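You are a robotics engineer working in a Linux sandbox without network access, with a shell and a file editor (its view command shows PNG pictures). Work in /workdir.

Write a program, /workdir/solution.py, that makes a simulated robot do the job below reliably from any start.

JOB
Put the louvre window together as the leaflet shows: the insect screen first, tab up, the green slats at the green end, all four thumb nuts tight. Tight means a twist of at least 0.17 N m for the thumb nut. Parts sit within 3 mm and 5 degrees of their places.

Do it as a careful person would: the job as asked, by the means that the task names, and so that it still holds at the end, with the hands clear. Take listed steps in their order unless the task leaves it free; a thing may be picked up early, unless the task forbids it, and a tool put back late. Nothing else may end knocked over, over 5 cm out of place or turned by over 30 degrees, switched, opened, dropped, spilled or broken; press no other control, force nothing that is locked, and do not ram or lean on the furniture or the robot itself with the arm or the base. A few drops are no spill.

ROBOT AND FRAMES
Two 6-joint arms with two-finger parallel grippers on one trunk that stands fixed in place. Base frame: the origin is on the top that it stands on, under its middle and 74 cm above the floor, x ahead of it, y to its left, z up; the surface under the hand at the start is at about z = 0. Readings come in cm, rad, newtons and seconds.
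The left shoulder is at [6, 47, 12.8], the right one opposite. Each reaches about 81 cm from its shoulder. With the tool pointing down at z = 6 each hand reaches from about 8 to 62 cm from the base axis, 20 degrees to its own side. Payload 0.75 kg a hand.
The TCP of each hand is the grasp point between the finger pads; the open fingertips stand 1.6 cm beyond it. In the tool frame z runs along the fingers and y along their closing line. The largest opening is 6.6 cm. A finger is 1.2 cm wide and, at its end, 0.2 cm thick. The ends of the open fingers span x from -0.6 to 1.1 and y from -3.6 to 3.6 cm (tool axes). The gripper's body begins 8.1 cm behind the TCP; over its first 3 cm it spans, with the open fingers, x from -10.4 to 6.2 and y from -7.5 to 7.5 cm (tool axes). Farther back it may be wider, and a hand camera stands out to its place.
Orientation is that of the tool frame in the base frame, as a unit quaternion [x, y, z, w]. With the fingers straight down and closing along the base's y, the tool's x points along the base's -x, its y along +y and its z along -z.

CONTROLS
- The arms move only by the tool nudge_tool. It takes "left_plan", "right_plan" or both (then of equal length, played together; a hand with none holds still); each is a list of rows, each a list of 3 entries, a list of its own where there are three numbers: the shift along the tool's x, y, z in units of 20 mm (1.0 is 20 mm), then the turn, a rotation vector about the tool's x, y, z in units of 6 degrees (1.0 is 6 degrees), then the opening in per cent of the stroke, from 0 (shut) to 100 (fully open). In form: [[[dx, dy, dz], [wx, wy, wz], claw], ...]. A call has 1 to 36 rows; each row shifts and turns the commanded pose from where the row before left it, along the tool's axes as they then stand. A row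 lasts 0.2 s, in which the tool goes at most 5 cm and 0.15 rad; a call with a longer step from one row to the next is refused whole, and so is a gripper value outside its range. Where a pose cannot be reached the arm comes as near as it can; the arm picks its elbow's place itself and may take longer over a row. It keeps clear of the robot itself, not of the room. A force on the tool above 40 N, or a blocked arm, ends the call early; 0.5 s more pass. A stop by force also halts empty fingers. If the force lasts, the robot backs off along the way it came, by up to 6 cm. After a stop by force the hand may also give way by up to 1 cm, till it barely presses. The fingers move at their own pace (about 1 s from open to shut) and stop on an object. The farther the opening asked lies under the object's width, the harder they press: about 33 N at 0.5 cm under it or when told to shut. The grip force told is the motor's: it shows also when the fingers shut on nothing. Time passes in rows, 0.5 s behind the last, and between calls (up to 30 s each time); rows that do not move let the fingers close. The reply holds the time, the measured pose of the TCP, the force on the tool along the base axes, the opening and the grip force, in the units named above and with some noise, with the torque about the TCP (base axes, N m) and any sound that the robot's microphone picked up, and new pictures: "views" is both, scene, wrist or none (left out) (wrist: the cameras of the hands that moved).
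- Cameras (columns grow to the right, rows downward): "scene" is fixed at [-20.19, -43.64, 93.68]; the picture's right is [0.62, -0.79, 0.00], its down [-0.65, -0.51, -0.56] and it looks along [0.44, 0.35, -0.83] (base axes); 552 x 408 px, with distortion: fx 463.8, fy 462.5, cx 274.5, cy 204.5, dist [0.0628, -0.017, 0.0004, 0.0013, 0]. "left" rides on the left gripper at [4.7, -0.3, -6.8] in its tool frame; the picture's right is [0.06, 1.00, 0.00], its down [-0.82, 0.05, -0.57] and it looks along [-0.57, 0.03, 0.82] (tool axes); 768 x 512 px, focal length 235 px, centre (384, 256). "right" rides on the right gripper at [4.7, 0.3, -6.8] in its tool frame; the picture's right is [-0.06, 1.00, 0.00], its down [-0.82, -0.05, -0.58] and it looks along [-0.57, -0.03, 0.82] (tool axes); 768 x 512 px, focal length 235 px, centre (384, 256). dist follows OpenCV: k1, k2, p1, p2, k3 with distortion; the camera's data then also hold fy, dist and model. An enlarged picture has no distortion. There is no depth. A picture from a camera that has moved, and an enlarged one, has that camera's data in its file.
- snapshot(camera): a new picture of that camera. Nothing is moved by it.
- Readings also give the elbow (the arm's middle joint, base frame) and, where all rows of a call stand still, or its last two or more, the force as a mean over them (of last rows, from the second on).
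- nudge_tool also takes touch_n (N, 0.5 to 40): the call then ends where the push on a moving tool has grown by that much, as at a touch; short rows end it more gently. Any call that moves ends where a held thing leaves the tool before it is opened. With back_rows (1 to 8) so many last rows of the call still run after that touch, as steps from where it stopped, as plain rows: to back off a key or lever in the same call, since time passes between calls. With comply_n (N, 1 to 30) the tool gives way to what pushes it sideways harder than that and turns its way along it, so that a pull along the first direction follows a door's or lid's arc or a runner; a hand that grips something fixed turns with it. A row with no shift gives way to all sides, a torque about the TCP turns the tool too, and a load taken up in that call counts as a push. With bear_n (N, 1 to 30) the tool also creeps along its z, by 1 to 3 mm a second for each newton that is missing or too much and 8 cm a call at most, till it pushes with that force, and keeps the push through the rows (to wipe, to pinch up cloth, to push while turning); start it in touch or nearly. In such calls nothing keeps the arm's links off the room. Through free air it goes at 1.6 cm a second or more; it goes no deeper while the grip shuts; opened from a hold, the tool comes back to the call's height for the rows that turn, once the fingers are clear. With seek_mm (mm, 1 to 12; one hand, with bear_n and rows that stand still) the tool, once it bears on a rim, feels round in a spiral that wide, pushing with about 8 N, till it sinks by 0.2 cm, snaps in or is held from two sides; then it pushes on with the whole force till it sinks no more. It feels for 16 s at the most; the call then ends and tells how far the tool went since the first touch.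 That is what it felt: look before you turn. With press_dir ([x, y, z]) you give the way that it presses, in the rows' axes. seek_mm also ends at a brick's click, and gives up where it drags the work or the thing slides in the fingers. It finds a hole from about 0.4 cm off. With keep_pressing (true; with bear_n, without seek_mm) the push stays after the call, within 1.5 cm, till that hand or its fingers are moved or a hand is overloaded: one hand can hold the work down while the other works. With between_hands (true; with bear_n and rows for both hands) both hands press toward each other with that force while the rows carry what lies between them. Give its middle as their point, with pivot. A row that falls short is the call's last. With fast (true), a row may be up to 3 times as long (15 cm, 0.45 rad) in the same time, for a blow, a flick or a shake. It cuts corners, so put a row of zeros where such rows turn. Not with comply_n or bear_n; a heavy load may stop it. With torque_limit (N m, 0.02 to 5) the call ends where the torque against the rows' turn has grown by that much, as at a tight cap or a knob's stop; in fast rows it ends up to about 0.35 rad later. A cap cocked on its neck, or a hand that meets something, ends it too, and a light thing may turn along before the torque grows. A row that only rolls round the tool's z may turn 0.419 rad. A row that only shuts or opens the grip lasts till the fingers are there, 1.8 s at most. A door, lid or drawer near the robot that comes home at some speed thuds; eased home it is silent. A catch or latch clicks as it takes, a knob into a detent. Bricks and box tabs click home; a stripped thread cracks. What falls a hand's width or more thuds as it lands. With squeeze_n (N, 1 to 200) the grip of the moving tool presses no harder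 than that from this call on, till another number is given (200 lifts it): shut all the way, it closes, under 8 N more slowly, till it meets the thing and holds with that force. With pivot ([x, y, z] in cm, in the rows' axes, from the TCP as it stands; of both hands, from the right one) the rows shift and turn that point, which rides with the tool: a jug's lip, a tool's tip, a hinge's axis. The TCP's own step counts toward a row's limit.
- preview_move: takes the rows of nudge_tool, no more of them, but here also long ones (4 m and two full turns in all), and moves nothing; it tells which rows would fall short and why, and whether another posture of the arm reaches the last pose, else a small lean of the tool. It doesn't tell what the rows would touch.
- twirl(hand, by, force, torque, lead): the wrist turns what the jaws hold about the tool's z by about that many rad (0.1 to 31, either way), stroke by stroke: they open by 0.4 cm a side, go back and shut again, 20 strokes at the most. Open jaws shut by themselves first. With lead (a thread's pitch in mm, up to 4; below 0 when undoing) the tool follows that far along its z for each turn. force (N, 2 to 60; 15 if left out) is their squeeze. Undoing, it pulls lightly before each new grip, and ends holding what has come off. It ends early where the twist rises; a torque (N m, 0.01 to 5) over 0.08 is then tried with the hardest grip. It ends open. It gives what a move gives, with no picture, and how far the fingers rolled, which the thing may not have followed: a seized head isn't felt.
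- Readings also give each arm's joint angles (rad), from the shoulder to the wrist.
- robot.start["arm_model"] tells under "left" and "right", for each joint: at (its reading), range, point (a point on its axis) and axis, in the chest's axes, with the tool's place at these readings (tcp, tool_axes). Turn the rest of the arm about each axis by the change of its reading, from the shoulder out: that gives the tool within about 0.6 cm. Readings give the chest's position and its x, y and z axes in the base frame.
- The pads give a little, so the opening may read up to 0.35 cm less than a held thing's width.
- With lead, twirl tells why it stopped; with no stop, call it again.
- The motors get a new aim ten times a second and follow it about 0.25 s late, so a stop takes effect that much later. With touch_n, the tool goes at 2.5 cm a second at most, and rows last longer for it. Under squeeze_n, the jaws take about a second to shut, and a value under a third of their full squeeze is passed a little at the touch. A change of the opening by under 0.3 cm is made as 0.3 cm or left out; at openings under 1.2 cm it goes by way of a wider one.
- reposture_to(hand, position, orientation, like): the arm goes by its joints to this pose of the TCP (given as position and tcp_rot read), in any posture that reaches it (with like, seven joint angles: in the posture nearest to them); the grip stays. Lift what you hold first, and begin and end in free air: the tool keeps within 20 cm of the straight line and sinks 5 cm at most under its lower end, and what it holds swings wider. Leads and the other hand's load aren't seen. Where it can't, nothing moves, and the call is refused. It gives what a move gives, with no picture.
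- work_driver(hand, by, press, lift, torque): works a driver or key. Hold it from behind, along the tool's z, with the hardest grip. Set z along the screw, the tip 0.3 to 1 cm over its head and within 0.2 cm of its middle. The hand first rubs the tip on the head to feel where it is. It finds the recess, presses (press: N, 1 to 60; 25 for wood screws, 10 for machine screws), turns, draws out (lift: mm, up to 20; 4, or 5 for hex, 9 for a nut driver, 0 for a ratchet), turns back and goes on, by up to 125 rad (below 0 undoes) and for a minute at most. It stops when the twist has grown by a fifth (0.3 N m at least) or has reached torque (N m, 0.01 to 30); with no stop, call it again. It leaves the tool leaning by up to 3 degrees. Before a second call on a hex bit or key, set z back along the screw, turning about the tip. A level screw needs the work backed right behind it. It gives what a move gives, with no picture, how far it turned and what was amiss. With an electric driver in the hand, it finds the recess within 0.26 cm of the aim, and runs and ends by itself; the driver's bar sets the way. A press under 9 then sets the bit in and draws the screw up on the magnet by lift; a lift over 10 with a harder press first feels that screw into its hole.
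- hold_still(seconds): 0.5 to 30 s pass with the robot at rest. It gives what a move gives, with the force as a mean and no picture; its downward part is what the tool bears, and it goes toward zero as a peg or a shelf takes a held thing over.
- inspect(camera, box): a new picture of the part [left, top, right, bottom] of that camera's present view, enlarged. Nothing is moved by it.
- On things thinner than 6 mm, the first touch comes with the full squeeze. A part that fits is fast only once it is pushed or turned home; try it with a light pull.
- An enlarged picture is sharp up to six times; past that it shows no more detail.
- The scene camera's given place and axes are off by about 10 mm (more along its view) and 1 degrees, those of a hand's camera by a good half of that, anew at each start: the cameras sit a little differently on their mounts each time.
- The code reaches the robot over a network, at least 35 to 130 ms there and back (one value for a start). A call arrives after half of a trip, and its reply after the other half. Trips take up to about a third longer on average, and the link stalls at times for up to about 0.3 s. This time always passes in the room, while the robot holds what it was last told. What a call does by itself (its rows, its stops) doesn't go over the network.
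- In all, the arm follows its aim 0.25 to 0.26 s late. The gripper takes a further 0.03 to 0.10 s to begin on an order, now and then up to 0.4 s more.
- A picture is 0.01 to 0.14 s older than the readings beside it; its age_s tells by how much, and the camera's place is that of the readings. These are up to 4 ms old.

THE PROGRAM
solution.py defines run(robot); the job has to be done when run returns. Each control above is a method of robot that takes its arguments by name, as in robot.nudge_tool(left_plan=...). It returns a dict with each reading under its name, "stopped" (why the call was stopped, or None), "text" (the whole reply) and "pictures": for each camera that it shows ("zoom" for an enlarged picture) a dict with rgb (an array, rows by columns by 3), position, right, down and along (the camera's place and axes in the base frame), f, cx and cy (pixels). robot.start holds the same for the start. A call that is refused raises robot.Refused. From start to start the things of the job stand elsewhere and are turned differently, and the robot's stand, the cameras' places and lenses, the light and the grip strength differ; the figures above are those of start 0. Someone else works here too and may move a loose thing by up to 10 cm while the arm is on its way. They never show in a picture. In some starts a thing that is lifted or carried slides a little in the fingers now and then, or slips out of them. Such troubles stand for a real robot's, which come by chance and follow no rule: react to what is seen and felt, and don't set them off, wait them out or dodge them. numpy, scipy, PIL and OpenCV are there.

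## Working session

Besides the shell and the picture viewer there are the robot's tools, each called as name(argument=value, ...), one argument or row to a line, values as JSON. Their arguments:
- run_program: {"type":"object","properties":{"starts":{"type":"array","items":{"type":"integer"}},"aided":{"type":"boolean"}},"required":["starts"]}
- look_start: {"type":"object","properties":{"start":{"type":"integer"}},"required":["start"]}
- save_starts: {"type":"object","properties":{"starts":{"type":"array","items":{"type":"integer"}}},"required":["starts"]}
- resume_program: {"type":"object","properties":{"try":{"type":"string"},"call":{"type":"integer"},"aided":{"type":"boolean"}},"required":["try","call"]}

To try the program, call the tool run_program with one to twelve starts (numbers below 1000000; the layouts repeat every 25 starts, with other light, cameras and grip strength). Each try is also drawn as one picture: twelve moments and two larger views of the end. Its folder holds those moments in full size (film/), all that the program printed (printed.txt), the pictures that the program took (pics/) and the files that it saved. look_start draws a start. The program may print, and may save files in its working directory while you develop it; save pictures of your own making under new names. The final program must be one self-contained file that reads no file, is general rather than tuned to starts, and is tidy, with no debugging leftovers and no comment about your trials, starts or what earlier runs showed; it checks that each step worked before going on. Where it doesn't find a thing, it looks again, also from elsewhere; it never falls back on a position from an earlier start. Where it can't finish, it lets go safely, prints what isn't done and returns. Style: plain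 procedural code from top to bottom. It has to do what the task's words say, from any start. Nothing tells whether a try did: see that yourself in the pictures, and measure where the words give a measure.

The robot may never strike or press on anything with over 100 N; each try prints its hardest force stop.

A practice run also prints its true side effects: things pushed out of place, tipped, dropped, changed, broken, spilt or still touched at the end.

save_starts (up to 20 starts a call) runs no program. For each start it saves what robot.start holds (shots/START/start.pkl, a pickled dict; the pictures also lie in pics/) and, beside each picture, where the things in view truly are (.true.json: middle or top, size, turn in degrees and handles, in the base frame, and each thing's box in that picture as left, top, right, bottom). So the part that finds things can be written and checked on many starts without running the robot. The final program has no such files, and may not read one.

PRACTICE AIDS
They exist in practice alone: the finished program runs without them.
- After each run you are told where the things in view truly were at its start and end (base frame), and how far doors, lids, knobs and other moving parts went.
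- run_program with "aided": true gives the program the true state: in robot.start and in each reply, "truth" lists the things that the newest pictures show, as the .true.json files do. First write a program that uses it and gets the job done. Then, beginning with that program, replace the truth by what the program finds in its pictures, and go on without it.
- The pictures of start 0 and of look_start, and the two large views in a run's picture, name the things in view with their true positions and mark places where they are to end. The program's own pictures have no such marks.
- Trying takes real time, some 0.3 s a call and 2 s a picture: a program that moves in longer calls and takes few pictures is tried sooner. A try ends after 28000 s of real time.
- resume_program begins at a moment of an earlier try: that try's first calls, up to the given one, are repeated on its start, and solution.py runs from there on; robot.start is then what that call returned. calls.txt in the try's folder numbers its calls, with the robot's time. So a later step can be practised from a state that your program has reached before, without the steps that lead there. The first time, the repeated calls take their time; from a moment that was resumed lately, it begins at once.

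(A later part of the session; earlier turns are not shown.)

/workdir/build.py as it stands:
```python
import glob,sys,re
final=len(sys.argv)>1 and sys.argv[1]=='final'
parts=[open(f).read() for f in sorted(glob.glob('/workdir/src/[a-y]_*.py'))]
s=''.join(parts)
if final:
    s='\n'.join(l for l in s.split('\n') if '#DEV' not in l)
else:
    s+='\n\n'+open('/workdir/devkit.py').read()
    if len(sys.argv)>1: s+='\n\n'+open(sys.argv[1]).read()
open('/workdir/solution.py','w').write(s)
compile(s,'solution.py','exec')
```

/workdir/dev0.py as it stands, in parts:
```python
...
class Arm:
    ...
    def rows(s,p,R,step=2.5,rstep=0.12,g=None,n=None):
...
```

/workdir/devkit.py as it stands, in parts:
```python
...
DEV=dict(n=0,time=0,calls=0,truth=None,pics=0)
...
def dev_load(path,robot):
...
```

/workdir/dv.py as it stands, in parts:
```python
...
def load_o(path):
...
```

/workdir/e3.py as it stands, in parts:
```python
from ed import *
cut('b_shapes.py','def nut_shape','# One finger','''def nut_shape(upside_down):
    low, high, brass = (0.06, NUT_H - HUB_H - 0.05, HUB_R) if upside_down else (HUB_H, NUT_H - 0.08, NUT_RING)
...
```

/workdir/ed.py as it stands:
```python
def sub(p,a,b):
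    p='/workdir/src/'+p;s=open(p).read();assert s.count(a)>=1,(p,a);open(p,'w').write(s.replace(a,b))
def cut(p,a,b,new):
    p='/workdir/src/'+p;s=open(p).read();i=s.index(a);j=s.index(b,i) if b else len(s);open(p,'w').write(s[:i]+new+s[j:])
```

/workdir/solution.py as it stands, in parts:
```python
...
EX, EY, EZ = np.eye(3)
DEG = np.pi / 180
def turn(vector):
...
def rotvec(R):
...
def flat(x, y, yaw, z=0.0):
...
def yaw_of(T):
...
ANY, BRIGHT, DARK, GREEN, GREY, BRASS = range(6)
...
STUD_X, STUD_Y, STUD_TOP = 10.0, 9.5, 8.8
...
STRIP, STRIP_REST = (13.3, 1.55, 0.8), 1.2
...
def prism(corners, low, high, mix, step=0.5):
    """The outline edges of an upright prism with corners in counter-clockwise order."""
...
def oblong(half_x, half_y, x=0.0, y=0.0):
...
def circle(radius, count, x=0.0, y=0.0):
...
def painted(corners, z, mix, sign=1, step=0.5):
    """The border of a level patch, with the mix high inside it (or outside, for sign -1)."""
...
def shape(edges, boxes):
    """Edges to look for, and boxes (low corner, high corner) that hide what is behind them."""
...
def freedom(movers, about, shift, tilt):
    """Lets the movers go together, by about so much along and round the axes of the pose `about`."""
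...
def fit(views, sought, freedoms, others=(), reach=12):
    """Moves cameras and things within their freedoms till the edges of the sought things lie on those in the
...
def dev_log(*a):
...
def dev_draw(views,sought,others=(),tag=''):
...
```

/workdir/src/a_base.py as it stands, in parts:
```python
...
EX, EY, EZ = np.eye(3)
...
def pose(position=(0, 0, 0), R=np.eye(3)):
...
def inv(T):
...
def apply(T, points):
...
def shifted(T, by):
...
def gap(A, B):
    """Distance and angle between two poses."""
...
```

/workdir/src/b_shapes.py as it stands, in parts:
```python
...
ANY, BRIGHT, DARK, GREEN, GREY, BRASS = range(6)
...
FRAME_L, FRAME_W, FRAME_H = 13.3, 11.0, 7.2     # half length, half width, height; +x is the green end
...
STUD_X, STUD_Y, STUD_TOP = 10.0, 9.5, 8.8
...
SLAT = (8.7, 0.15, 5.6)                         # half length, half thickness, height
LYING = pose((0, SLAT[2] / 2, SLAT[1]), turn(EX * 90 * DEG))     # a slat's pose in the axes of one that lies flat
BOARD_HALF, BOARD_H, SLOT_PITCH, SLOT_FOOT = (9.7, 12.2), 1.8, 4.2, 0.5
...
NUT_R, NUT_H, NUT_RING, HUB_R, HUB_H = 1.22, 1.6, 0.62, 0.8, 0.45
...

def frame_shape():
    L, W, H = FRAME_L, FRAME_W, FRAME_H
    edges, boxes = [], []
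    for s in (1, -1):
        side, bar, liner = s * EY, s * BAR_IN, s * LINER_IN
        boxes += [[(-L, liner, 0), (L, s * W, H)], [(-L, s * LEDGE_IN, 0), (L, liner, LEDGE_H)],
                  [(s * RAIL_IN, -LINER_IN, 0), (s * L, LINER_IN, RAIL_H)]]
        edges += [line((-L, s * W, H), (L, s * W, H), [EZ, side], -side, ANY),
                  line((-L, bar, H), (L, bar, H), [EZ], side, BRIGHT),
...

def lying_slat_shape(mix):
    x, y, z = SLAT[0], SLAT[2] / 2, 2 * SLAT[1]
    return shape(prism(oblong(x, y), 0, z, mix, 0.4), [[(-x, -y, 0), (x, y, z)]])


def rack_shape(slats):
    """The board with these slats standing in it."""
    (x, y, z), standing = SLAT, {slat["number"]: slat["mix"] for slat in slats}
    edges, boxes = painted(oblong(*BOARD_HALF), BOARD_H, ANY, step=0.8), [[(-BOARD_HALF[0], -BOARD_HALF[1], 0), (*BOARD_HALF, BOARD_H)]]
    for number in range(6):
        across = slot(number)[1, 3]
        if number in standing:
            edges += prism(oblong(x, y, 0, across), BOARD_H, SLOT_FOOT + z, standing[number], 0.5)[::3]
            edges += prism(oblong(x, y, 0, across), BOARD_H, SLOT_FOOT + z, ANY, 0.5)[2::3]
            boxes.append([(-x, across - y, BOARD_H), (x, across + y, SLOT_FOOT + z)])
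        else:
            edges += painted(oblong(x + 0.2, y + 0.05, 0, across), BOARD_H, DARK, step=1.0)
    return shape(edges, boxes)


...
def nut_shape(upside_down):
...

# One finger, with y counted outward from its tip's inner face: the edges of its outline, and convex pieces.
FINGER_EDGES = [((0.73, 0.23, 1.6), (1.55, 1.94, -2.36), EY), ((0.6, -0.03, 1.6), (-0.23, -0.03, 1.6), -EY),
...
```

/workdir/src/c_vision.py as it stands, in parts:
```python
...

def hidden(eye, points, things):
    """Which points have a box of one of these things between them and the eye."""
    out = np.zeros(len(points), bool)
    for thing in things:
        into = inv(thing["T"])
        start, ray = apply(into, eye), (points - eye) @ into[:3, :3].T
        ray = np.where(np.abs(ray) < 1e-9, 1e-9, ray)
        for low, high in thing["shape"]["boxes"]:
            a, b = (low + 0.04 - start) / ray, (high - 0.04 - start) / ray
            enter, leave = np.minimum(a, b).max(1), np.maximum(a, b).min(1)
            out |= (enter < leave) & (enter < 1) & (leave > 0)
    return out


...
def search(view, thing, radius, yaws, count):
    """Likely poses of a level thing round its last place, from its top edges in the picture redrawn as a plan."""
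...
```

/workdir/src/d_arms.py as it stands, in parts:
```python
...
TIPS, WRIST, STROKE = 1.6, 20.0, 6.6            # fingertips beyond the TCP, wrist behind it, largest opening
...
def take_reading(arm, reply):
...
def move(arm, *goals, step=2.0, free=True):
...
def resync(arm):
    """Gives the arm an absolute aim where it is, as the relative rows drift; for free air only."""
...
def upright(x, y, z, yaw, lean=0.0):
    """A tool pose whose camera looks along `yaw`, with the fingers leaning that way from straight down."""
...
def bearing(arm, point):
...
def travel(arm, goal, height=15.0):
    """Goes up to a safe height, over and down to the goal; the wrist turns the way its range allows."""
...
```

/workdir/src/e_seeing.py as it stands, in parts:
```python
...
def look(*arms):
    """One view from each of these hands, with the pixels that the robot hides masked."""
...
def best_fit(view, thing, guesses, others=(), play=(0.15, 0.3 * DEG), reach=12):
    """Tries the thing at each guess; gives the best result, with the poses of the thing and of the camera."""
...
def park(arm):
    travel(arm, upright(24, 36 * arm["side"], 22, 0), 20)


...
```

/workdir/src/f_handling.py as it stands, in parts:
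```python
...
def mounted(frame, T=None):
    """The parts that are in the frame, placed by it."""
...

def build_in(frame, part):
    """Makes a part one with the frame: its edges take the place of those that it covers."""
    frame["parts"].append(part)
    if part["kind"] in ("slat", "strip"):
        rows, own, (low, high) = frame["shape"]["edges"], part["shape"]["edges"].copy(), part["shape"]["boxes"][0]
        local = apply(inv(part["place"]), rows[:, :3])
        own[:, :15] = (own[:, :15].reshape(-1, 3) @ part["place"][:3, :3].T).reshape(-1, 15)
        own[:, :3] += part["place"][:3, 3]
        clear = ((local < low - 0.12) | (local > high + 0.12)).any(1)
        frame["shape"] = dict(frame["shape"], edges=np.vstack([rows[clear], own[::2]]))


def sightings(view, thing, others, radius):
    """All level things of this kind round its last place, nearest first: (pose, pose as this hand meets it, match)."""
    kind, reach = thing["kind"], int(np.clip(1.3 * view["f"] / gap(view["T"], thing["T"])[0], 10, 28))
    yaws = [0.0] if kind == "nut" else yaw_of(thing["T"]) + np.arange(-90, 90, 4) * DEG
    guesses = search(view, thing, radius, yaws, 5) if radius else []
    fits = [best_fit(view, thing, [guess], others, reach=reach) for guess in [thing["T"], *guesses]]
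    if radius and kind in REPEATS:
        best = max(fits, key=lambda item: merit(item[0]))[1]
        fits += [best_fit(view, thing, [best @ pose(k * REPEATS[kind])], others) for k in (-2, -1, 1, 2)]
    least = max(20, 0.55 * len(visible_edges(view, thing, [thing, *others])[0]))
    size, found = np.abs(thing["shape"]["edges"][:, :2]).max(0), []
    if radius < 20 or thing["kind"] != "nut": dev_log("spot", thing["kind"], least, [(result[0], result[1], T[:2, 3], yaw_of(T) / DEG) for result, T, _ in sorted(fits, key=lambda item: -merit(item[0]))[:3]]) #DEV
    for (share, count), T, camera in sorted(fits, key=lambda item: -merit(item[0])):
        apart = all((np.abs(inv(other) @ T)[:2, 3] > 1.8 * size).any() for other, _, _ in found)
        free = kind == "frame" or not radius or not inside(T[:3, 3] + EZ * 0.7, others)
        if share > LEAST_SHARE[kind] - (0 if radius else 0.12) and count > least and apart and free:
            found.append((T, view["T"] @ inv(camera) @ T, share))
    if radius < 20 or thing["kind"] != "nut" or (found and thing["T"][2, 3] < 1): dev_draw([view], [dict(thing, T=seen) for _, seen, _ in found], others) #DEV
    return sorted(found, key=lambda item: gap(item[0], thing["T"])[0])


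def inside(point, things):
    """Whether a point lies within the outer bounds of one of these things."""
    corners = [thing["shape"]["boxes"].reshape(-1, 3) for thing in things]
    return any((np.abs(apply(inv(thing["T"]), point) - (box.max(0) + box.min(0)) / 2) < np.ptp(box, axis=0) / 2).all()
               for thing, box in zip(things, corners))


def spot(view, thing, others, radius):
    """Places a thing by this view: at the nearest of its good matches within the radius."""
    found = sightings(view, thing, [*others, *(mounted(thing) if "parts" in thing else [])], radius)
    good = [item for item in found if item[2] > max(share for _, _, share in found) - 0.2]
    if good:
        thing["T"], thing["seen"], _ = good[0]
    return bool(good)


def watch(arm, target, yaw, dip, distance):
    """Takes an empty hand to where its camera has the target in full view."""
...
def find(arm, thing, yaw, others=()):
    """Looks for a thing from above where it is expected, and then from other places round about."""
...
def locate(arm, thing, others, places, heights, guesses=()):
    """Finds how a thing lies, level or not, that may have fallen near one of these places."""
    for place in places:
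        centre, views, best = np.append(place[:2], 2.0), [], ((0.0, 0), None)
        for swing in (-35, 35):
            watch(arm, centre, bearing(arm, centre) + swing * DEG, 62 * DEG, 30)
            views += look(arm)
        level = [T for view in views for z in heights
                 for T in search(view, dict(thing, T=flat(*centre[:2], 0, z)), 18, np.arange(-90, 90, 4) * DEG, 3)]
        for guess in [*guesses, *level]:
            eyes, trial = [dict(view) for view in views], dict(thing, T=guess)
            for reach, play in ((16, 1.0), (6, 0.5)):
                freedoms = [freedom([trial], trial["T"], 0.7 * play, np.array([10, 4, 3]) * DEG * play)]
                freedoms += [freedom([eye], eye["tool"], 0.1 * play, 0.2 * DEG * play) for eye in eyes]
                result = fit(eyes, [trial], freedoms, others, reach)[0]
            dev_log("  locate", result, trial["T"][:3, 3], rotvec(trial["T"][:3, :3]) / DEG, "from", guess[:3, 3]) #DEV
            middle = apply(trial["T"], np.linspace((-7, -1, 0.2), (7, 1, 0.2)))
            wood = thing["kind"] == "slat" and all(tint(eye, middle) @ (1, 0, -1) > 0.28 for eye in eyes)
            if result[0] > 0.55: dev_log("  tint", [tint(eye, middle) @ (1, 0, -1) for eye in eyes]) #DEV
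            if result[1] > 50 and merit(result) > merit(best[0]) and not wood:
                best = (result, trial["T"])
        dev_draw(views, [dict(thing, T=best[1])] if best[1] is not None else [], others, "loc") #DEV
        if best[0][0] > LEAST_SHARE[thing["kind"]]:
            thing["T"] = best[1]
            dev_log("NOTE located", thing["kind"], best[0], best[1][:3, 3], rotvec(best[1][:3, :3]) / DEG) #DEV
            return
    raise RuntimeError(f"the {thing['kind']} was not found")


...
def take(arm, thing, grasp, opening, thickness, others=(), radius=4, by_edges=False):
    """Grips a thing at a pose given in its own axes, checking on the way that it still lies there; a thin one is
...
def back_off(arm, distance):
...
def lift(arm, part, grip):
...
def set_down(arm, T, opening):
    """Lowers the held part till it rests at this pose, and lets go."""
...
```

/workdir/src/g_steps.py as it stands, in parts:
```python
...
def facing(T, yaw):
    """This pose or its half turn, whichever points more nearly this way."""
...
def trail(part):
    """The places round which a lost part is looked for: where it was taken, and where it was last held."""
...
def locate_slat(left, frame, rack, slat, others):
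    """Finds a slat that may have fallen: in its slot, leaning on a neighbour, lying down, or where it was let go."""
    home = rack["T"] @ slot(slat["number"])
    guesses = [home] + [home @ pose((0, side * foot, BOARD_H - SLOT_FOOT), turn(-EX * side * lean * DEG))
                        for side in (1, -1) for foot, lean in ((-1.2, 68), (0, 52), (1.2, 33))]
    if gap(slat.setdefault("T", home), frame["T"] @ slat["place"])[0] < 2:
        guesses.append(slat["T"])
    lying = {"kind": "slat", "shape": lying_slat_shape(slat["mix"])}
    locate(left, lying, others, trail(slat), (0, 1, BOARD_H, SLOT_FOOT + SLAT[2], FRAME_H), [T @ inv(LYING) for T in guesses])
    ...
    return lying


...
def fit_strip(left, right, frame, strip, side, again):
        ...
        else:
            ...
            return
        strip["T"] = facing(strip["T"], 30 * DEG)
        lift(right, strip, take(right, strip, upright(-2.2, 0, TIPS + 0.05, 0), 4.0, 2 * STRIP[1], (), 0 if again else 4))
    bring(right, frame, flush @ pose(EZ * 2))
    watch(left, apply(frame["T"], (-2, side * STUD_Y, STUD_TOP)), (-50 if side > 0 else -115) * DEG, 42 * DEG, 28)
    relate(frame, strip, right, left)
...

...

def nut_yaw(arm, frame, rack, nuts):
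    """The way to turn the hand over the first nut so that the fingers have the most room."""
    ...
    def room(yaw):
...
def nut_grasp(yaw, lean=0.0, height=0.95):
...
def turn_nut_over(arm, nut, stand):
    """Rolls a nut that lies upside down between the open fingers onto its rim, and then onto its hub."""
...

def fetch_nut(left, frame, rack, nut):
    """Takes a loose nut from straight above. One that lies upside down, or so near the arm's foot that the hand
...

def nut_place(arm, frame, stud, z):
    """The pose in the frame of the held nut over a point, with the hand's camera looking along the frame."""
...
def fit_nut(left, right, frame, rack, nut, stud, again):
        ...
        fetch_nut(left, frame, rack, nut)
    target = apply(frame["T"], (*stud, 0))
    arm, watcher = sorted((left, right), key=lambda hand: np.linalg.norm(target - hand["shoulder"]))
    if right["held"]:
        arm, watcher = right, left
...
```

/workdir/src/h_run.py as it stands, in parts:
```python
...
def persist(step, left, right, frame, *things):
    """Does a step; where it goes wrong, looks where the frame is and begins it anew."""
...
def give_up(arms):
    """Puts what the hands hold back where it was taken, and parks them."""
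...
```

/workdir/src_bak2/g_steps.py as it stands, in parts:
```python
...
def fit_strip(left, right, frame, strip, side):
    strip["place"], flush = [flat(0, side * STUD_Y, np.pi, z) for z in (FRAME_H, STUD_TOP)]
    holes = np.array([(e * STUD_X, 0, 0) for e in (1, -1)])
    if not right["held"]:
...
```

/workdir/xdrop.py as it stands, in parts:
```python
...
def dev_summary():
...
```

```bash
cd /workdir && sed -n '/^ 8[3-9][0-9]/p;/^ 90[0-9]/p' runs/049_start10/log.txt | cut -c1-220 | tail -36;  ls runs/049_start10/o | grep -E "^08[3-9]|^09[0-2]"; ls runs/049_start9/o | grep loc
```

```text
 831 1662.6   width 2.38
 832 1667.8 stroke [36.12 -13.23 10.25] 2.30 2.38 (-0.60 -1.50 -0.70) (0.03 0.00 0.01)
 836 1675.7   settle [0.01 0.03 0.05] [-0.46 3.10 -3.35 0.42 5.90 -4.63]
 838 1678.1   width 2.41
 839 1679.3 twist (-0.02) [36.13 -13.24 9.92] -2.09 2.41
 840 1680.3 twist (-0.02 0.00) [36.10 -13.29 9.94] -1.90 2.41
 844 1685.4   width 2.41
 845 1686.4 twist (-0.02 0.00 -0.01) [36.14 -13.23 10.04] -0.13 2.41
 846 1687.4 twist (-0.02 0.00 -0.01 -0.02) [36.15 -13.22 10.06] 0.07 2.41
 850 1693.9   settle [0.08 0.02 0.02] [-1.20 -0.84 2.15 -1.29 -3.83 -0.86]
 852 1696.2   width 2.41
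 853 1697.2 twist (-0.02 0.00 -0.01 -0.02 -0.01) [36.24 -13.21 9.96] -1.28 2.41
 854 1698.3 twist (-0.02 0.00 -0.01 -0.02 -0.01 0.03) [36.18 -13.14 9.98] -1.09 2.41
 858 1703.3   width 2.41
 859 1704.4 twist (-0.02 0.00 -0.01 -0.02 -0.01 0.03 0.00) [36.23 -13.09 10.09] 0.68 2.41
 860 1705.4 twist (-0.02 0.00 -0.01 -0.02 -0.01 0.03 0.00 0.03) [36.15 -13.05 10.07] 0.88 2.41
 864 1710.3   width 2.41
 868 1714.8 relate nut ((0.51 464) (0.80 86)) off place [0.72 -0.29 -0.01] [-0.63 0.82 -7.59] grip [0.08 0.06 5.36] [0.55 -0.80 0.01] frame [24.53 -4.23 -0.01] [0.09 0.11 -82.31]
 868 1714.8 nut done 0.03 [0.29 0.72 -0.01]
 873 1721.9   width 2.38
 874 1724.9 stroke [36.08 -13.07 10.03] 2.29 2.38 (-0.20 -0.40 -0.50) (0.00 0.00 0.03)
 878 1731.3   width 2.35
 880 1739.2 stroke [36.34 -13.19 10.12] 2.29 2.35 (1.10 -2.00 5.30) (-0.12 0.07 0.07)
 884 1747.3   settle [0.07 0.03 0.04] [-0.88 -0.60 2.33 5.98 -2.05 -0.82]
 886 1749.5   width 2.38
 887 1754.9 stroke [36.28 -13.09 10.07] 2.30 2.38 (-0.60 -0.50 0.30) (0.00 0.01 0.01)
 891 1761.3   width 2.41
 892 1766.6 stroke [36.32 -13.02 10.23] 2.30 2.41 (-0.10 -0.30 0.50) (-0.03 -0.02 0.01)
 896 1774.4   settle [0.00 0.10 0.02] [1.47 4.35 -6.23 0.01 4.70 7.43]
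 898 1776.9   width 2.41
 899 1782.1 stroke [36.38 -12.95 10.09] 2.30 2.41 (-0.30 -1.70 -0.30) (0.09 -0.03 0.00)
 903 1788.8   width 2.35
 904 1794.1 stroke [36.42 -12.93 10.21] 2.30 2.35 (-1.40 -1.30 0.90) (0.04 -0.07 0.03)
 908 1802.0   settle [0.07 0.01 0.16] [1.15 4.34 -1.42 0.33 2.72 3.00]
0868_0.jpg
0868_0.pkl
0924_1.jpg
0924_1.pkl
0080_8loc.jpg
0080_8loc.pkl
0101_1loc.jpg
0101_1loc.pkl
0321_5loc.jpg
0321_5loc.pkl
0378_5loc.jpg
0378_5loc.pkl
0402_8loc.jpg
0402_8loc.pkl
0426_1loc.jpg
0426_1loc.pkl
0449_4loc.jpg
0449_4loc.pkl
0473_7loc.jpg
0473_7loc.pkl
```

```bash
cd /workdir && sed -n '/^ 69[0-9]/p;/^ 7[0-7][0-9]/p' runs/049_start10/log.txt | cut -c1-220 | tail -42;  ls runs/049_start10/o | grep -E "^07[0-9]"
```

```text
 691 1365.2 NOTE DROP nut [52.00 19.00 9.00] ((52.10 19.20 0.80) -120.00 0 (0.00 1.60))
 691 1365.2 NOTE retry dropped
 701 1382.4 spot frame 157.30 ((0.72 131 [25.19 -8.13] -82.39) (0.72 131 [25.18 -8.15] -82.30) (0.71 132 [25.17 -8.13] -82.31))
 706 1392.6   nut 32 0.94 [52.51 19.17 0.00] 
 706 1392.6   nut 32 0.80 [33.09 2.92 8.00] 
 706 1392.6   nut 32 0.53 [52.61 19.12 0.00] OVER
 709 1397.8   nut 22 0.92 [52.63 19.20 0.00] 
 712 1404.2 spot nut 24.20 ((0.73 44 [52.56 19.23] 0.00) (0.73 44 [52.56 19.23] 0.00))
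 713 1407.2   settle [0.12 0.04 0.30] [0.11 5.65 -0.42 1.65 2.65 -2.01]
 714 1410.0   settle [0.07 0.01 0.09] [1.43 -2.86 8.24 -3.15 -6.56 0.67]
 716 1411.7 spot nut 24.20 ((0.64 44 [52.57 19.23] 0.00))
 716 1411.7 gripped nut [0.08 -0.06 0.07]
 717 1413.0   width 2.41
 723 1429.5 relate nut ((0.66 463) (0.71 58)) off place [-0.08 0.20 3.12] [0.83 1.13 -0.01] grip [-0.06 0.01 1.93] [-0.99 -1.35 -0.00] frame [24.56 -4.28 -0.08] [0.04 0.05 -82.22]
 724 1432.4   settle [0.09 0.09 0.08] [2.79 0.38 -3.26 -2.22 0.35 4.21]
 734 1450.5 spot nut 24.20 ((0.86 44 [14.56 -1.28] 0.00) (0.86 44 [14.56 -1.30] 0.00))
 735 1453.4   settle [0.17 0.04 0.26] [-1.41 2.32 5.35 -0.12 -0.57 2.32]
 736 1456.0   settle [0.03 0.07 0.20] [-1.02 5.22 -1.44 -0.77 -1.11 0.05]
 737 1458.7   settle [0.02 0.14 0.07] [-3.25 3.37 -2.97 0.91 1.15 -2.60]
 739 1460.3 spot nut 24.20 ((0.73 44 [14.55 -1.26] 0.00))
 739 1460.3 gripped nut [0.03 -0.15 0.07]
 740 1461.6   width 2.38
 746 1473.6 relate nut ((0.49 497) (0.68 57)) off place [0.15 -0.01 4.22] [-1.27 -0.37 0.01] grip [0.03 -0.02 1.87] [1.27 -0.09 -0.00] frame [24.46 -4.22 -0.03] [-0.07 0.19 -82.22]
 746 1473.6 relate nut ((0.49 497) (0.69 57)) off place [0.15 -0.02 4.22] [-1.43 -0.14 -0.01] grip [0.03 -0.01 1.87] [1.45 -0.33 0.00] frame [24.46 -4.22 -0.03] [-0.09 0.17 -82.21]
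 746 1473.6 relate nut ((0.49 498) (0.69 57)) off place [0.15 -0.03 4.22] [-1.89 -0.34 -0.02] grip [0.05 -0.01 1.86] [1.93 -0.11 0.02] frame [24.46 -4.22 -0.04] [-0.10 0.15 -82.21]
 746 1473.6 relate nut ((0.49 497) (0.69 57)) off place [0.15 -0.00 4.21] [-0.84 -0.19 -0.04] grip [0.01 -0.01 1.88] [0.88 -0.29 0.04] frame [24.45 -4.22 -0.04] [-0.12 0.18 -82.21]
 747 1477.2   settle [0.07 0.13 0.14] [0.73 0.96 3.31 5.17 -2.41 -1.24]
 748 1479.8   settle [0.03 0.03 0.09] [2.49 0.61 1.98 -3.14 -2.82 2.77]
 751 1482.8 relate nut ((0.49 445) (0.79 58)) off place [0.03 -0.02 0.35] [0.06 0.17 0.03] grip [0.04 -0.01 1.85] [0.20 -0.07 0.00] frame [24.47 -4.24 -0.05] [-0.17 0.10 -82.21]
 751 1482.8 started [0.03 -0.02 -0.45] (0.40 1.00 2.10)
 752 1487.0 stroke [35.27 -12.93 9.93] 2.29 2.38 (0.40 -0.10 1.30) (-0.07 0.05 -0.01)
 756 1494.8   settle [0.08 0.04 0.00] [-1.92 0.78 -1.20 2.74 -2.53 -2.65]
 758 1497.1   width 2.41
 760 1503.9 stroke [35.61 -12.95 10.47] 2.28 2.41 (1.80 -2.00 4.20) (0.00 -0.09 -0.01)
 764 1510.5   width 2.38
 765 1515.8 stroke [35.59 -12.98 10.61] 2.29 2.38 (-0.20 0.40 -0.20) (0.03 0.00 0.00)
 769 1523.7   settle [0.00 0.01 0.08] [0.74 1.97 -0.30 -1.36 -0.19 1.08]
 771 1525.9   width 2.35
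 772 1531.1 stroke [35.62 -12.96 10.32] 2.29 2.35 (2.30 1.60 -0.10) (-0.01 0.06 0.01)
 776 1538.0   width 2.35
 777 1543.3 stroke [35.61 -12.95 10.46] 2.29 2.35 (0.10 0.50 -1.00) (-0.02 0.00 0.01)
0701_9.jpg
0701_9.pkl
0706_0.jpg
0706_0.pkl
0706_1.jpg
0706_1.pkl
0709_2.jpg
0709_2.pkl
0712_3.jpg
0712_3.pkl
0716_4.jpg
0716_4.pkl
0723_5.jpg
0723_5.pkl
0734_6.jpg
0734_6.pkl
0739_7.jpg
0739_7.pkl
0746_8.jpg
0746_8.pkl
0751_9.jpg
0751_9.pkl
```

View /workdir/runs/049_start9/o/0378_5loc.jpg

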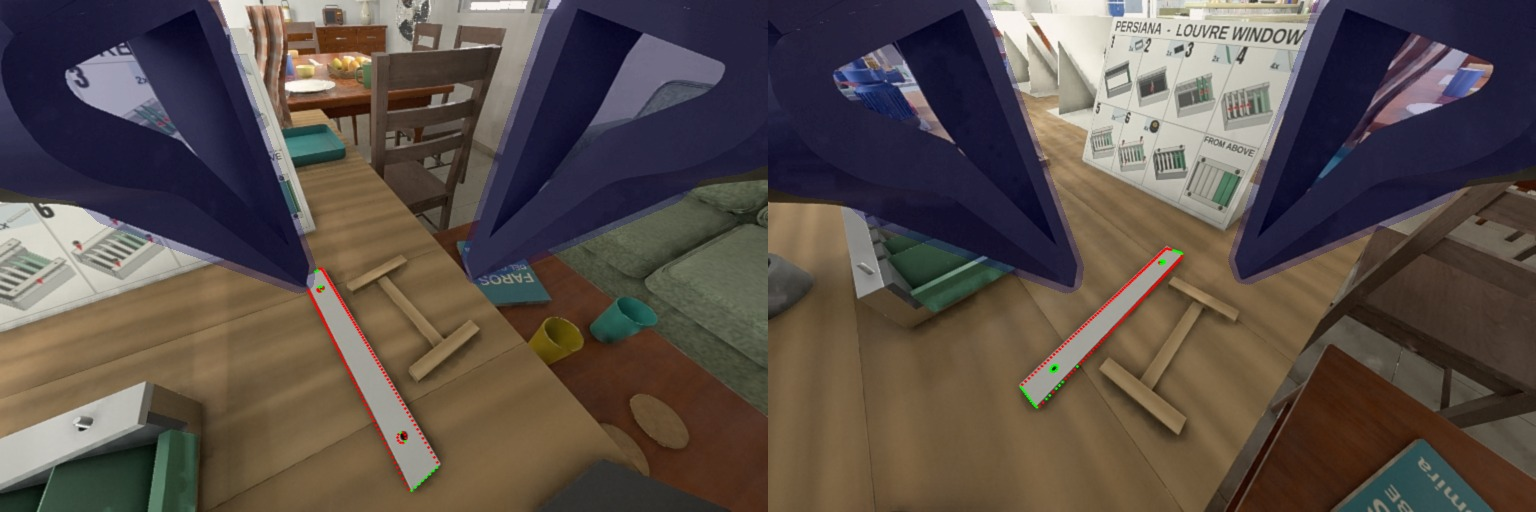

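```bash
cd /workdir && grep "^ 378.*  locate" runs/049_start9/log.txt | cut -c1-150; grep -h started runs/048*/log.txt | awk '{print $6,$9}' | tr -d '])' | sort -n | awk '{printf "%s/%s ",$1,$2}'
```

```text
 378  769.7   locate (0.89 333) [35.73 -34.18 0.06] [-14.99 -1.05 8.94] from [35.85 -34.22 0.00]
 378  769.7   locate (0.72 327) [32.11 -34.76 0.15] [-15.58 -1.32 8.88] from [32.35 -34.72 0.00]
 378  769.7   locate (0.67 314) [30.38 -35.06 0.20] [-15.86 -1.40 8.86] from [29.85 -35.22 0.00]
 378  769.7   locate (0.89 333) [35.73 -34.18 0.08] [-15.02 -1.02 8.95] from [35.60 -33.97 1.20]
 378  769.7   locate (0.72 327) [32.11 -34.76 0.18] [-15.64 -1.27 8.89] from [32.10 -34.72 1.20]
 378  769.7   locate (0.73 313) [39.32 -33.63 0.20] [-15.48 -1.14 8.95] from [39.10 -33.47 1.20]
 378  769.7   locate (0.89 333) [35.73 -34.17 0.13] [-15.04 -0.94 8.98] from [35.60 -33.72 4.00]
 378  769.7   locate (0.70 330) [32.62 -34.73 0.38] [-16.23 -1.46 8.83] from [32.60 -34.22 4.00]
 378  769.7   locate (0.71 327) [32.07 -34.80 0.33] [-16.05 -1.31 8.88] from [30.35 -34.72 4.00]
 378  769.7   locate (0.18 273) [29.58 -33.94 7.83] [-0.50 -0.49 8.98] from [29.60 -34.47 7.70]
 378  769.7   locate (0.20 300) [36.13 -33.86 7.14] [1.27 -1.04 8.99] from [35.60 -33.22 7.70]
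 378  769.7   locate (0.19 280) [32.39 -33.44 7.90] [3.52 1.13 8.75] from [32.60 -33.72 7.70]
 378  769.7   locate (0.89 333) [35.73 -34.18 0.06] [-14.99 -1.05 8.94] from [35.85 -33.97 0.00]
 378  769.7   locate (0.72 327) [32.11 -34.76 0.15] [-15.57 -1.32 8.87] from [32.35 -34.47 0.00]
 378  769.7   locate (0.73 313) [39.32 -33.63 0.16] [-15.42 -1.14 8.95] from [39.10 -33.47 0.00]
 378  769.7   locate (0.89 333) [35.72 -34.19 0.08] [-15.05 -1.01 8.95] from [35.35 -34.72 1.20]
 378  769.7   locate (0.72 327) [32.11 -34.77 0.18] [-15.65 -1.26 8.89] from [32.35 -35.22 1.20]
 378  769.7   locate (0.73 313) [39.32 -33.64 0.21] [-15.51 -1.14 8.93] from [39.10 -34.22 1.20]
 378  769.7   locate (0.41 336) [36.29 -35.81 3.78] [-27.21 -2.08 8.81] from [36.10 -35.97 4.00]
 378  769.7   locate (0.39 338) [33.16 -36.30 3.73] [-27.08 -2.17 8.76] from [33.10 -36.47 4.00]
 378  769.7   locate (0.34 326) [39.41 -35.37 3.96] [-27.45 -2.70 8.35] from [39.35 -35.72 4.00]
 378  769.7   locate (0.25 311) [30.18 -39.46 8.09] [-1.41 2.95 10.82] from [30.10 -38.97 7.70]
 378  769.7   locate (0.23 344) [37.19 -38.11 7.62] [3.71 3.61 10.68] from [36.35 -37.72 7.70]
 378  769.7   locate (0.22 344) [33.87 -38.75 7.82] [5.94 3.69 10.57] from [33.60 -38.22 7.70]
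-0.27/10.20 -0.27/10.70 -0.27/5.80 -0.26/11.30 -0.26/11.50 -0.26/11.60 -0.25/11.60 -0.24/10.20 -0.24/11.60 -0.24/12.60 -0.24/14.30 -0.23/14.30 -0.23/17.40 -0.23/9.20 -0.22/11.00 -0.22/11.70 -0.22/14.70 -0.22/17.00 -0.21/10.20 -0.21/10.90 -0.21/12.30 -0.21/13.80 -0.21/16.00 -0.21/9.50 -0.20/13.70 -0.20/19.90 -0.20/5.40 -0.19/10.40 -0.19/13.40 -0.19/14.60 -0.19/4.20 -0.19/6.70 -0.19/7.30 -0.18/-1.30 -0.18/9.00 -0.17/10.10 -0.17/10.90 -0.17/10.90 -0.17/12.70 -0.17/13.90 -0.17/15.20 -0.16/11.60 -0.15/12.20 -0.15/9.70 -0.14/-1.00 -0.14/10.10 -0.14/13.30 -0.14/9.30 -0.06/15.80 -0.01/14.80 
```

```bash
cd /workdir && cat > t6.py <<'E'
import glob,sys,re
src=open('solution.py').read().split('import pickle,time')[0]
src+='\ndef dev_log(*a): pass\ndef dev_draw(*a): pass\n'
from dv import load_o
exec(src)
def variants():
    x,y,z=STRIP
    holes=sum([painted(circle(0.41,10,e*STUD_X),z,DARK) for e in (1,-1)],[])
    box=[[(-x,-y,0),STRIP]]
    P=prism(oblong(x,y),0,z,BRIGHT,0.4);A=prism(oblong(x,y),0,z,ANY,0.8);top=painted(oblong(x,y),z,BRIGHT,step=0.4)
    return dict(old=shape(P+holes,box),top=shape(top+holes,box),both=shape(top+A[1::3]+A[2::3]+holes,box))
V=variants()
for f in sorted(glob.glob('runs/049_*/o/*loc.pkl')):
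    views,sought,others,truth=load_o(f)
    if not sought or sought[0]['kind']!='strip': continue
    T=sought[0]['T'];out=[]
    for n,s in V.items():
        eyes,trial=[dict(v) for v in views],dict(sought[0],shape=s,T=flat(*T[:2,3],yaw_of(T),0 if T[2,3]<.6 else 1.2))
        for reach, play in ((16, 1.0), (6, 0.5)):
            fr=[freedom([trial], trial["T"], 0.7 * play, np.array([10, 4, 3]) * DEG * play)]+[freedom([eye], eye["tool"], 0.1 * play, 0.2 * DEG * play) for eye in eyes]
            r=fit(eyes,[trial],fr,[],reach)[0]
        rv=rotvec(turn(-EZ*yaw_of(trial['T']))@trial['T'][:3,:3])/DEG
        out.append(f"{n} {r[0]:.2f} z{trial['T'][2,3]:.2f} t{rv[0]:.0f}")
    print(f[9:22],' | '.join(out))
E
python3 t6.py
```

```text
start10/o/035 old 0.91 z1.24 t-1 | top 0.67 z1.46 t4 | both 0.70 z1.39 t7
start10/o/041 old 0.92 z1.23 t-1 | top 0.68 z1.51 t-0 | both 0.73 z1.36 t4
start11/o/032 old 0.95 z1.30 t-0 | top 0.69 z1.64 t0 | both 0.74 z1.43 t7
start11/o/038 old 0.95 z1.32 t-0 | top 0.77 z1.95 t-5 | both 0.79 z1.44 t4
start13/o/035 old 0.88 z1.35 t-10 | top 0.83 z1.65 t-3 | both 0.75 z1.55 t-3
start13/o/041 old 0.85 z1.32 t-1 | top 0.83 z1.55 t-1 | both 0.80 z1.51 t-2
start4/o/0304 old 0.94 z1.21 t1 | top 0.90 z1.29 t0 | both 0.91 z1.27 t0
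start4/o/0361 old 0.94 z1.21 t-0 | top 0.92 z1.23 t0 | both 0.93 z1.22 t0
start5/o/0300 old 0.93 z1.22 t-1 | top 0.72 z1.82 t-6 | both 0.76 z1.36 t3
start5/o/0356 old 0.87 z0.01 t-15 | top 0.93 z0.14 t1 | both 0.86 z0.13 t1
start5/o/0380 old 0.89 z0.07 t-15 | top 0.90 z0.18 t1 | both 0.83 z0.16 t1
start5/o/0404 old 0.89 z0.11 t-15 | top 0.91 z0.20 t1 | both 0.83 z0.18 t1
start5/o/0428 old 0.89 z0.07 t-14 | top 0.91 z0.21 t1 | both 0.84 z0.20 t1
start5/o/0451 old 0.89 z0.09 t-14 | top 0.90 z0.22 t1 | both 0.83 z0.21 t1
start9/o/0321 old 0.95 z1.27 t-1 | top 0.80 z1.62 t-9 | both 0.82 z1.32 t0
start9/o/0378 old 0.89 z0.06 t-15 | top 0.93 z0.20 t0 | both 0.86 z0.18 t-0
start9/o/0402 old 0.90 z0.07 t-15 | top 0.94 z0.20 t0 | both 0.87 z0.18 t-0
start9/o/0426 old 0.90 z0.04 t-15 | top 0.92 z0.18 t-0 | both 0.85 z0.17 t-0
start9/o/0449 old 0.89 z0.10 t-15 | top 0.92 z0.23 t-0 | both 0.86 z0.21 t-0
start9/o/0473 old 0.90 z0.04 t-15 | top 0.94 z0.18 t0 | both 0.87 z0.16 t-0
```

```bash
cd /workdir && grep -n "mounted(" src/*.py | cut -c1-170
```

```text
src/f_handling.py:9:def mounted(frame, T=None):
src/f_handling.py:56:    found = sightings(view, thing, [*others, *(mounted(thing) if "parts" in thing else [])], radius)
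src/f_handling.py:223:            results = fit(eyes, [local, trial], freedoms, mounted(frame, local["T"]), reach)
src/f_handling.py:225:        if slip < 2: dev_draw(eyes, [local, trial], mounted(frame, local["T"])) #DEV
src/g_steps.py:163:    others = [frame, *mounted(frame)]
src/g_steps.py:184:    holes, others = np.array([(e * STUD_X, 0, 0) for e in (1, -1)]), [frame, *mounted(frame)]
src/g_steps.py:266:    others, stand = [frame, rack, *mounted(frame)], flat(*rack["T"][:2, 3], 0, BOARD_H)
src/g_steps.py:303:    lift(right, nut, take(right, nut, nut_grasp(90 * DEG), 4.0, 2 * NUT_R, [frame, *mounted(frame)], 3))
```

```bash
cd /workdir && python3 - <<'E'
from ed import *
cut('f_handling.py','def mounted(','def build_in','')
sub('f_handling.py','''[*others, *(mounted(thing) if "parts" in thing else [])], radius)''','''others, radius)''')
sub('f_handling.py','freedoms, mounted(frame, local["T"]), reach)','freedoms, (), reach)')
sub('f_handling.py','dev_draw(eyes, [local, trial], mounted(frame, local["T"]))','dev_draw(eyes, [local, trial])')
sub('g_steps.py','[frame, *mounted(frame)]','[frame]')
sub('g_steps.py','[frame, rack, *mounted(frame)]','[frame, rack]')
sub('c_vision.py','''def hidden(eye, points, things):
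    """Which points have a box of one of these things between them and the eye."""
    out = np.zeros(len(points), bool)
    for thing in things:
        into = inv(thing["T"])
        start, ray = apply(into, eye), (points - eye) @ into[:3, :3].T
        ray = np.where(np.abs(ray) < 1e-9, 1e-9, ray)
        for low, high in thing["shape"]["boxes"]:''','''def solids(things):
    """The boxes of these things and of the parts built into them, each set with the way into its own axes."""
    parts = [(thing["T"] @ part["place"], part) for thing in things for part in thing.get("parts", ())]
    return [(inv(T), thing["shape"]["boxes"]) for T, thing in [(thing["T"], thing) for thing in things] + parts]


def inside(point, things):
    """Whether a point lies within the outer bounds of one of these things."""
    return any(((apply(into, point) > boxes.min((0, 1))) & (apply(into, point) < boxes.max((0, 1)))).all()
               for into, boxes in solids(things))


def hidden(eye, points, things):
    """Which points have a box of one of these things between them and the eye."""
    out = np.zeros(len(points), bool)
    for into, boxes in solids(things):
        start, ray = apply(into, eye), (points - eye) @ into[:3, :3].T
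        ray = np.where(np.abs(ray) < 1e-9, 1e-9, ray)
        for low, high in boxes:''')
cut('f_handling.py','def inside(','def spot(','')
sub('f_handling.py','''            thing["T"] = best[1]
            dev_log("NOTE located"''','''            T, top = best[1], apply(best[1], EZ * thing["shape"]["boxes"][0, 1, 2])
            thing["T"] = flat(*top[:2], yaw_of(T)) if T[2, 3] < 0.3 and T[2, 2] > 0.9 else T
            dev_log("NOTE located"''')
sub('g_steps.py','''        strip["T"] = facing(strip["T"], 30 * DEG)
        lift(right, strip, take(right, strip, upright(-2.2, 0, TIPS + 0.05, 0), 4.0, 2 * STRIP[1], (), 0 if again else 4))
''','''        strip["T"] = facing(strip["T"], 30 * DEG)
        grasp = upright(-2.2, 0, TIPS + (0.05 if strip["T"][2, 3] > 0.9 else 0.3), 0)
        lift(right, strip, take(right, strip, grasp, 4.0, 2 * STRIP[1], (), 0 if again else 4))
''')
E
grep -n "others" src/g_steps.py | cut -c1-160
```

```text
84:def locate_slat(left, frame, rack, slat, others):
92:    locate(left, lying, others, trail(slat), (0, 1, BOARD_H, SLOT_FOOT + SLAT[2], FRAME_H), [T @ inv(LYING) for T in guesses])
119:def take_lying_slat(left, rack, lying, others):
134:    return take(left, lying, grasp, STROKE, SLAT[2], others, 0, by_edges=True)
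147:def recover_slat(left, right, rack, slat, lying, standing, others):
155:        lift(left, slat, take(left, slat, slat_grasp(), 2.4, 2 * SLAT[1], others, 0))
157:        lift(left, slat, take_lying_slat(left, rack, lying, others) @ LYING)
163:    others = [frame]
166:        find(left, rack, -60 * DEG, others)
167:        lying = locate_slat(left, frame, rack, slat, [rack, *others])
170:        recover_slat(left, right, rack, slat, lying, rack["slats"][k + 1:], [rack, *others])
173:        lift(left, slat, take(left, rack, stand @ slat_grasp(), 2.4, 2 * SLAT[1], others) @ stand)
184:    holes, others = np.array([(e * STUD_X, 0, 0) for e in (1, -1)]), [frame]
187:            locate(right, strip, others, trail(strip), (0, STRIP_REST, 4, FRAME_H + 0.5))
189:            find(right, strip, 45 * DEG, others)
203:def nuts_in_sight(left, centre, others, dip, distance):
210:            found += [(share - 0.08 * over, dict(model, T=T)) for T, _, share in sightings(view, model, others, 20)
211:                      if z == 0 or inside(T[:3, 3] - EZ * 0.3, others)]
219:def find_nuts(left, rack, others, places):
223:        for nut in nuts_in_sight(left, np.append(centre[:2], 0), others, 72 * DEG, 32):
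224:            nuts = nuts_in_sight(left, nut["T"][:3, 3], others, 52 * DEG, 22)
267:    others, stand = [frame, rack], flat(*rack["T"][:2, 3], 0, BOARD_H)
270:        nuts = find_nuts(left, rack, others, places)
275:        lift(left, nut, take(left, nut, nut_grasp(yaw, lean), 4.0, 2 * NUT_R, others))
```

```bash
cd /workdir && python3 - <<'E'
from ed import *
sub('g_steps.py','''    others = [frame]
    if again''','''    if again''')
sub('g_steps.py','find(left, rack, -60 * DEG, others)','find(left, rack, -60 * DEG, [frame])')
sub('g_steps.py','locate_slat(left, frame, rack, slat, [rack, *others])','locate_slat(left, frame, rack, slat)')
sub('g_steps.py','def locate_slat(left, frame, rack, slat, others):','def locate_slat(left, frame, rack, slat):')
sub('g_steps.py','''    locate(left, lying, others, trail(slat), (0, 1, BOARD_H, SLOT_FOOT + SLAT[2], FRAME_H), [T @ inv(LYING) for T in guesses])
''','''    heights = (0, 1, BOARD_H, SLOT_FOOT + SLAT[2], FRAME_H)
    locate(left, lying, [rack, frame], trail(slat), heights, [T @ inv(LYING) for T in guesses])
''')
sub('g_steps.py','rack["slats"][k + 1:], [rack, *others])','rack["slats"][k + 1:], [rack, frame])')
sub('g_steps.py','2.4, 2 * SLAT[1], others) @ stand)','2.4, 2 * SLAT[1], [frame]) @ stand)')
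sub('g_steps.py','holes, others = np.array([(e * STUD_X, 0, 0) for e in (1, -1)]), [frame]','holes = np.array([(e * STUD_X, 0, 0) for e in (1, -1)])')
sub('g_steps.py','locate(right, strip, others,','locate(right, strip, [frame],')
sub('g_steps.py','find(right, strip, 45 * DEG, others)','find(right, strip, 45 * DEG, [frame])')
# shapes
sub('b_shapes.py','''def frame_shape():''','''def placed(form, T):
    """A shape as it stands at this pose; its boxes hold for quarter turns only."""
    edges = form["edges"].copy()
    edges[:, :15] = (edges[:, :15].reshape(-1, 3) @ T[:3, :3].T).reshape(-1, 15)
    edges[:, :3] += T[:3, 3]
    return shape([edges], apply(T, form["boxes"]))


def frame_shape():''')
cut('b_shapes.py','def lying_slat_shape','def rack_shape','')
sub('g_steps.py','lying_slat_shape(slat["mix"])','placed(slat["shape"], LYING)')
cut('f_handling.py','''        rows, own, (low, high)''','''

def sightings''','''        rows, (low, high) = frame["shape"]["edges"], part["shape"]["boxes"][0]
        local = apply(inv(part["place"]), rows[:, :3])
        clear = ((local < low - 0.12) | (local > high + 0.12)).any(1)
        own = placed(part["shape"], part["place"])["edges"][::2]
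        frame["shape"] = dict(frame["shape"], edges=np.vstack([rows[clear], own]))
''')
sub('b_shapes.py','''# One finger,''','''def wheel_shape():
    """A nut that stands on its rim, with its axis along y."""
    top, hub = [placed(nut_shape(side < 0), pose((0, side * low, NUT_R), turn(EX * side * 90 * DEG)))
                for side, low in ((1, 1.0), (-1, NUT_H - 1.0))]
    return shape([top["edges"], hub["edges"][hub["edges"][:, 15] == BRASS]], top["boxes"])


# One finger,''')
E
python3 - <<'E'
import sys; sys.path.insert(0,'/workdir')
from ed import *
cut('g_steps.py','def nuts_in_sight(','def nut_yaw(','''def by_distance(arms, point):
    return sorted(arms, key=lambda arm: np.linalg.norm(point - arm["shoulder"]))


def overlook(arms, centre, dip, distance):
    """A view of this place from the hand that is nearer to it; the other one makes room."""
    arm, idle = by_distance(arms, centre)
    park(idle)
    watch(arm, centre, bearing(arm, centre), dip, distance)
    return look(arm)[0]


def nuts_in_sight(view, centre, others):
    """The loose nuts round a place, on the table, the board or a cover strip; the nearest comes first."""
    found, nuts = [], []
    for z in (0, BOARD_H, FRAME_H + STRIP[2]):
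        for over in (False, True):
            model = {"kind": "nut", "shape": nut_shape(over), "T": flat(*centre[:2], 0, z), "upside down": over}
            found += [(share - 0.08 * over, dict(model, T=T)) for T, _, share in sightings(view, model, others, 20)
                      if z == 0 or inside(T[:3, 3] - EZ * 0.3, others)]
    for share, nut in sorted(found, key=lambda item: -item[0]):
        dev_log("  nut", share, nut["T"][:3, 3], "OVER" if nut["upside down"] else "") #DEV
        if all(gap(nut["T"], other["T"])[0] > 2 for other in nuts):
            nuts.append(nut)
    return sorted(nuts, key=lambda nut: np.linalg.norm(nut["T"][:3, 3] - centre))


def wheel_in_sight(view, centre, others, radius):
    """The pose of a nut that stands on its rim round this place, or None."""
    for z in (0, BOARD_H):
        blobs = search(view, {"kind": "nut", "shape": nut_shape(False), "T": flat(*centre[:2], 0, z)}, radius, [0], 4)
        guesses = [T @ flat(0, 0, yaw) for T in blobs for yaw in np.arange(0, 360, 30) * DEG
                   if inside(T[:3, 3] + EZ * (0.3 - z), others) == (z > 0)]
        (share, count), T, _ = best_fit(view, {"kind": "wheel", "shape": wheel_shape(), "T": None}, guesses, others)
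        dev_log("  wheel", share, count, T if T is None else (T[:3, 3], yaw_of(T) / DEG)) #DEV
        if share > 0.62 and count > 30:
            return T
    return None


def topple_wheel(arms, view, centre, others):
    """Pushes a nut over that stands on its rim round this place, if there is one; gives where."""
    T = wheel_in_sight(view, centre, others, 20)
    if T is not None:
        T = wheel_in_sight(overlook(arms, T[:3, 3], 52 * DEG, 22), T[:3, 3], others, 3)
    if T is None:
        return []
    arm = by_distance(arms, T[:3, 3])[0]
    around, arm["opening"] = facing(T, bearing(arm, T[:3, 3])) @ upright(0, 0, TIPS + 1.8, 0), 60.0
    dev_log("NOTE topple", T[:3, 3]) #DEV
    travel(arm, around)
    move(arm, shifted(around, T[:3, 1] * 3), step=0.4)
    return [T[:3, 3]]


def find_nuts(arms, frame, rack, places):
    """Looks at these places, round the board and round the frame till it sees a loose nut; gives it and its
    neighbours."""
    around = [rack["T"][:3, 3] + (x, y, 0) for x, y in ((3, 15), (20, 8), (-16, 8), (-8, 17), (13, 17), (-22, -2), (20, -3))]
    around += [frame["T"][:3, 3] + (x, y, 0) for x, y in ((-14, 0), (0, -19), (16, -6))]
    views, others = [], [frame, rack]
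    for centre in np.maximum([*places, *around], (8, -60, 0)) * (1, 1, 0):
        views.append((overlook(arms, centre, 72 * DEG, 32), centre))
        for place in [nut["T"][:3, 3] for nut in nuts_in_sight(*views[-1], others)]:
            nuts = nuts_in_sight(overlook(arms, place, 52 * DEG, 22), place, others)
            if nuts and np.linalg.norm(nuts[0]["T"][:3, 3] - place) < 3:
                return nuts
    any(topple_wheel(arms, view, centre, others) for view, centre in views)
    raise RuntimeError("a thumb nut was not found")


''')
cut('g_steps.py','def fetch_nut(','def nut_place(','''def fetch_nut(arms, frame, rack, nut):
    """Takes a loose nut from straight above. One that lies upside down, or so near the arm's foot that the hand
    has to lean, is first stood in the open: on the board, or where the screen lay."""
    places = trail(nut)[:2] if "T" in nut else []
    for _ in range(4):
        nuts = find_nuts(arms, frame, rack, places)
        nut.update(nuts[0])
        arm = by_distance(arms, nut["T"][:3, 3])[0]
        cramped = max(16.8 - np.linalg.norm((nut["T"][:3, 3] - arm["shoulder"])[:2]), 0)
        yaw = bearing(arm, nut["T"][:3, 3]) if cramped else nut_yaw(arm, frame, rack, nuts)
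        lean = -np.arcsin((cramped + 1) / WRIST) if cramped else 0.0
        lift(arm, nut, take(arm, nut, nut_grasp(yaw, lean), 4.0, 2 * NUT_R, [frame, rack]))
        if not cramped and not nut["upside down"]:
            return
        dev_log("NOTE to the board", nut["taken from"][:2, 3], lean / DEG, nut["upside down"]) #DEV
        stand = flat(*rack["T"][:2, 3], 0, BOARD_H) if arm["side"] > 0 else flat(*frame["T"][:2, 3] + (8, -22), 0)
        travel(arm, shifted(stand @ flat(0, 0, -yaw) @ inv(arm["grip"]), EZ * 2))
        set_down(arm, stand @ flat(0, 0, -yaw), 4.4)
        if nut["upside down"]:
            turn_nut_over(arm, nut, stand)
        back_off(arm, 5)
        places = [stand[:3, 3]]
    raise RuntimeError("no thumb nut could be taken upright")


''')
sub('g_steps.py','fetch_nut(left, frame, rack, nut)','fetch_nut((left, right), frame, rack, nut)')
sub('g_steps.py','''    target = apply(frame["T"], (*stud, 0))
    arm, watcher = sorted((left, right), key=lambda hand: np.linalg.norm(target - hand["shoulder"]))
''','''    arm, watcher = by_distance((left, right), apply(frame["T"], (*stud, 0)))
''')
sub('e_seeing.py','''    travel(arm, upright(24, 36 * arm["side"], 22, 0), 20)''','''    rest = upright(24, 36 * arm["side"], 22, 0)
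    if gap(arm["tool"], rest)[0] > 2:
        travel(arm, rest, 20)''')
E
grep -n SAVED runs/049_start4/log.txt runs/049_start10/log.txt | tail -22 | grep nut; cat > x15.py <<'E'
def run(robot):
    cell=dev_load('/workdir/runs/049_start4/state_nut3.pkl',robot)
    (left,right),frame,rack=cell['arms'],cell['frame'],cell['rack']
    DEV['calls']=800
    for a in (left,right): take_reading(a,robot.start);resync(a)
    try: persist(fit_nut, left, right, frame, rack, {}, (-STUD_X,-STUD_Y))
    except RuntimeError as e: dev_log('FAILED',e); give_up(cell['arms'])
    dev_summary()
E
python3 build.py x15.py
```

```text
runs/049_start4/log.txt:296: 387  758.3 SAVED nut0
runs/049_start4/log.txt:372: 525 1009.4 SAVED nut1
runs/049_start4/log.txt:418: 623 1211.0 SAVED nut2
runs/049_start4/log.txt:487: 775 1494.5 SAVED nut3
runs/049_start10/log.txt:352: 437  873.9 SAVED nut0
runs/049_start10/log.txt:406: 539 1071.0 SAVED nut1
runs/049_start10/log.txt:470: 670 1325.5 SAVED nut2
runs/049_start10/log.txt:638:1041 2077.7 SAVED nut3
```

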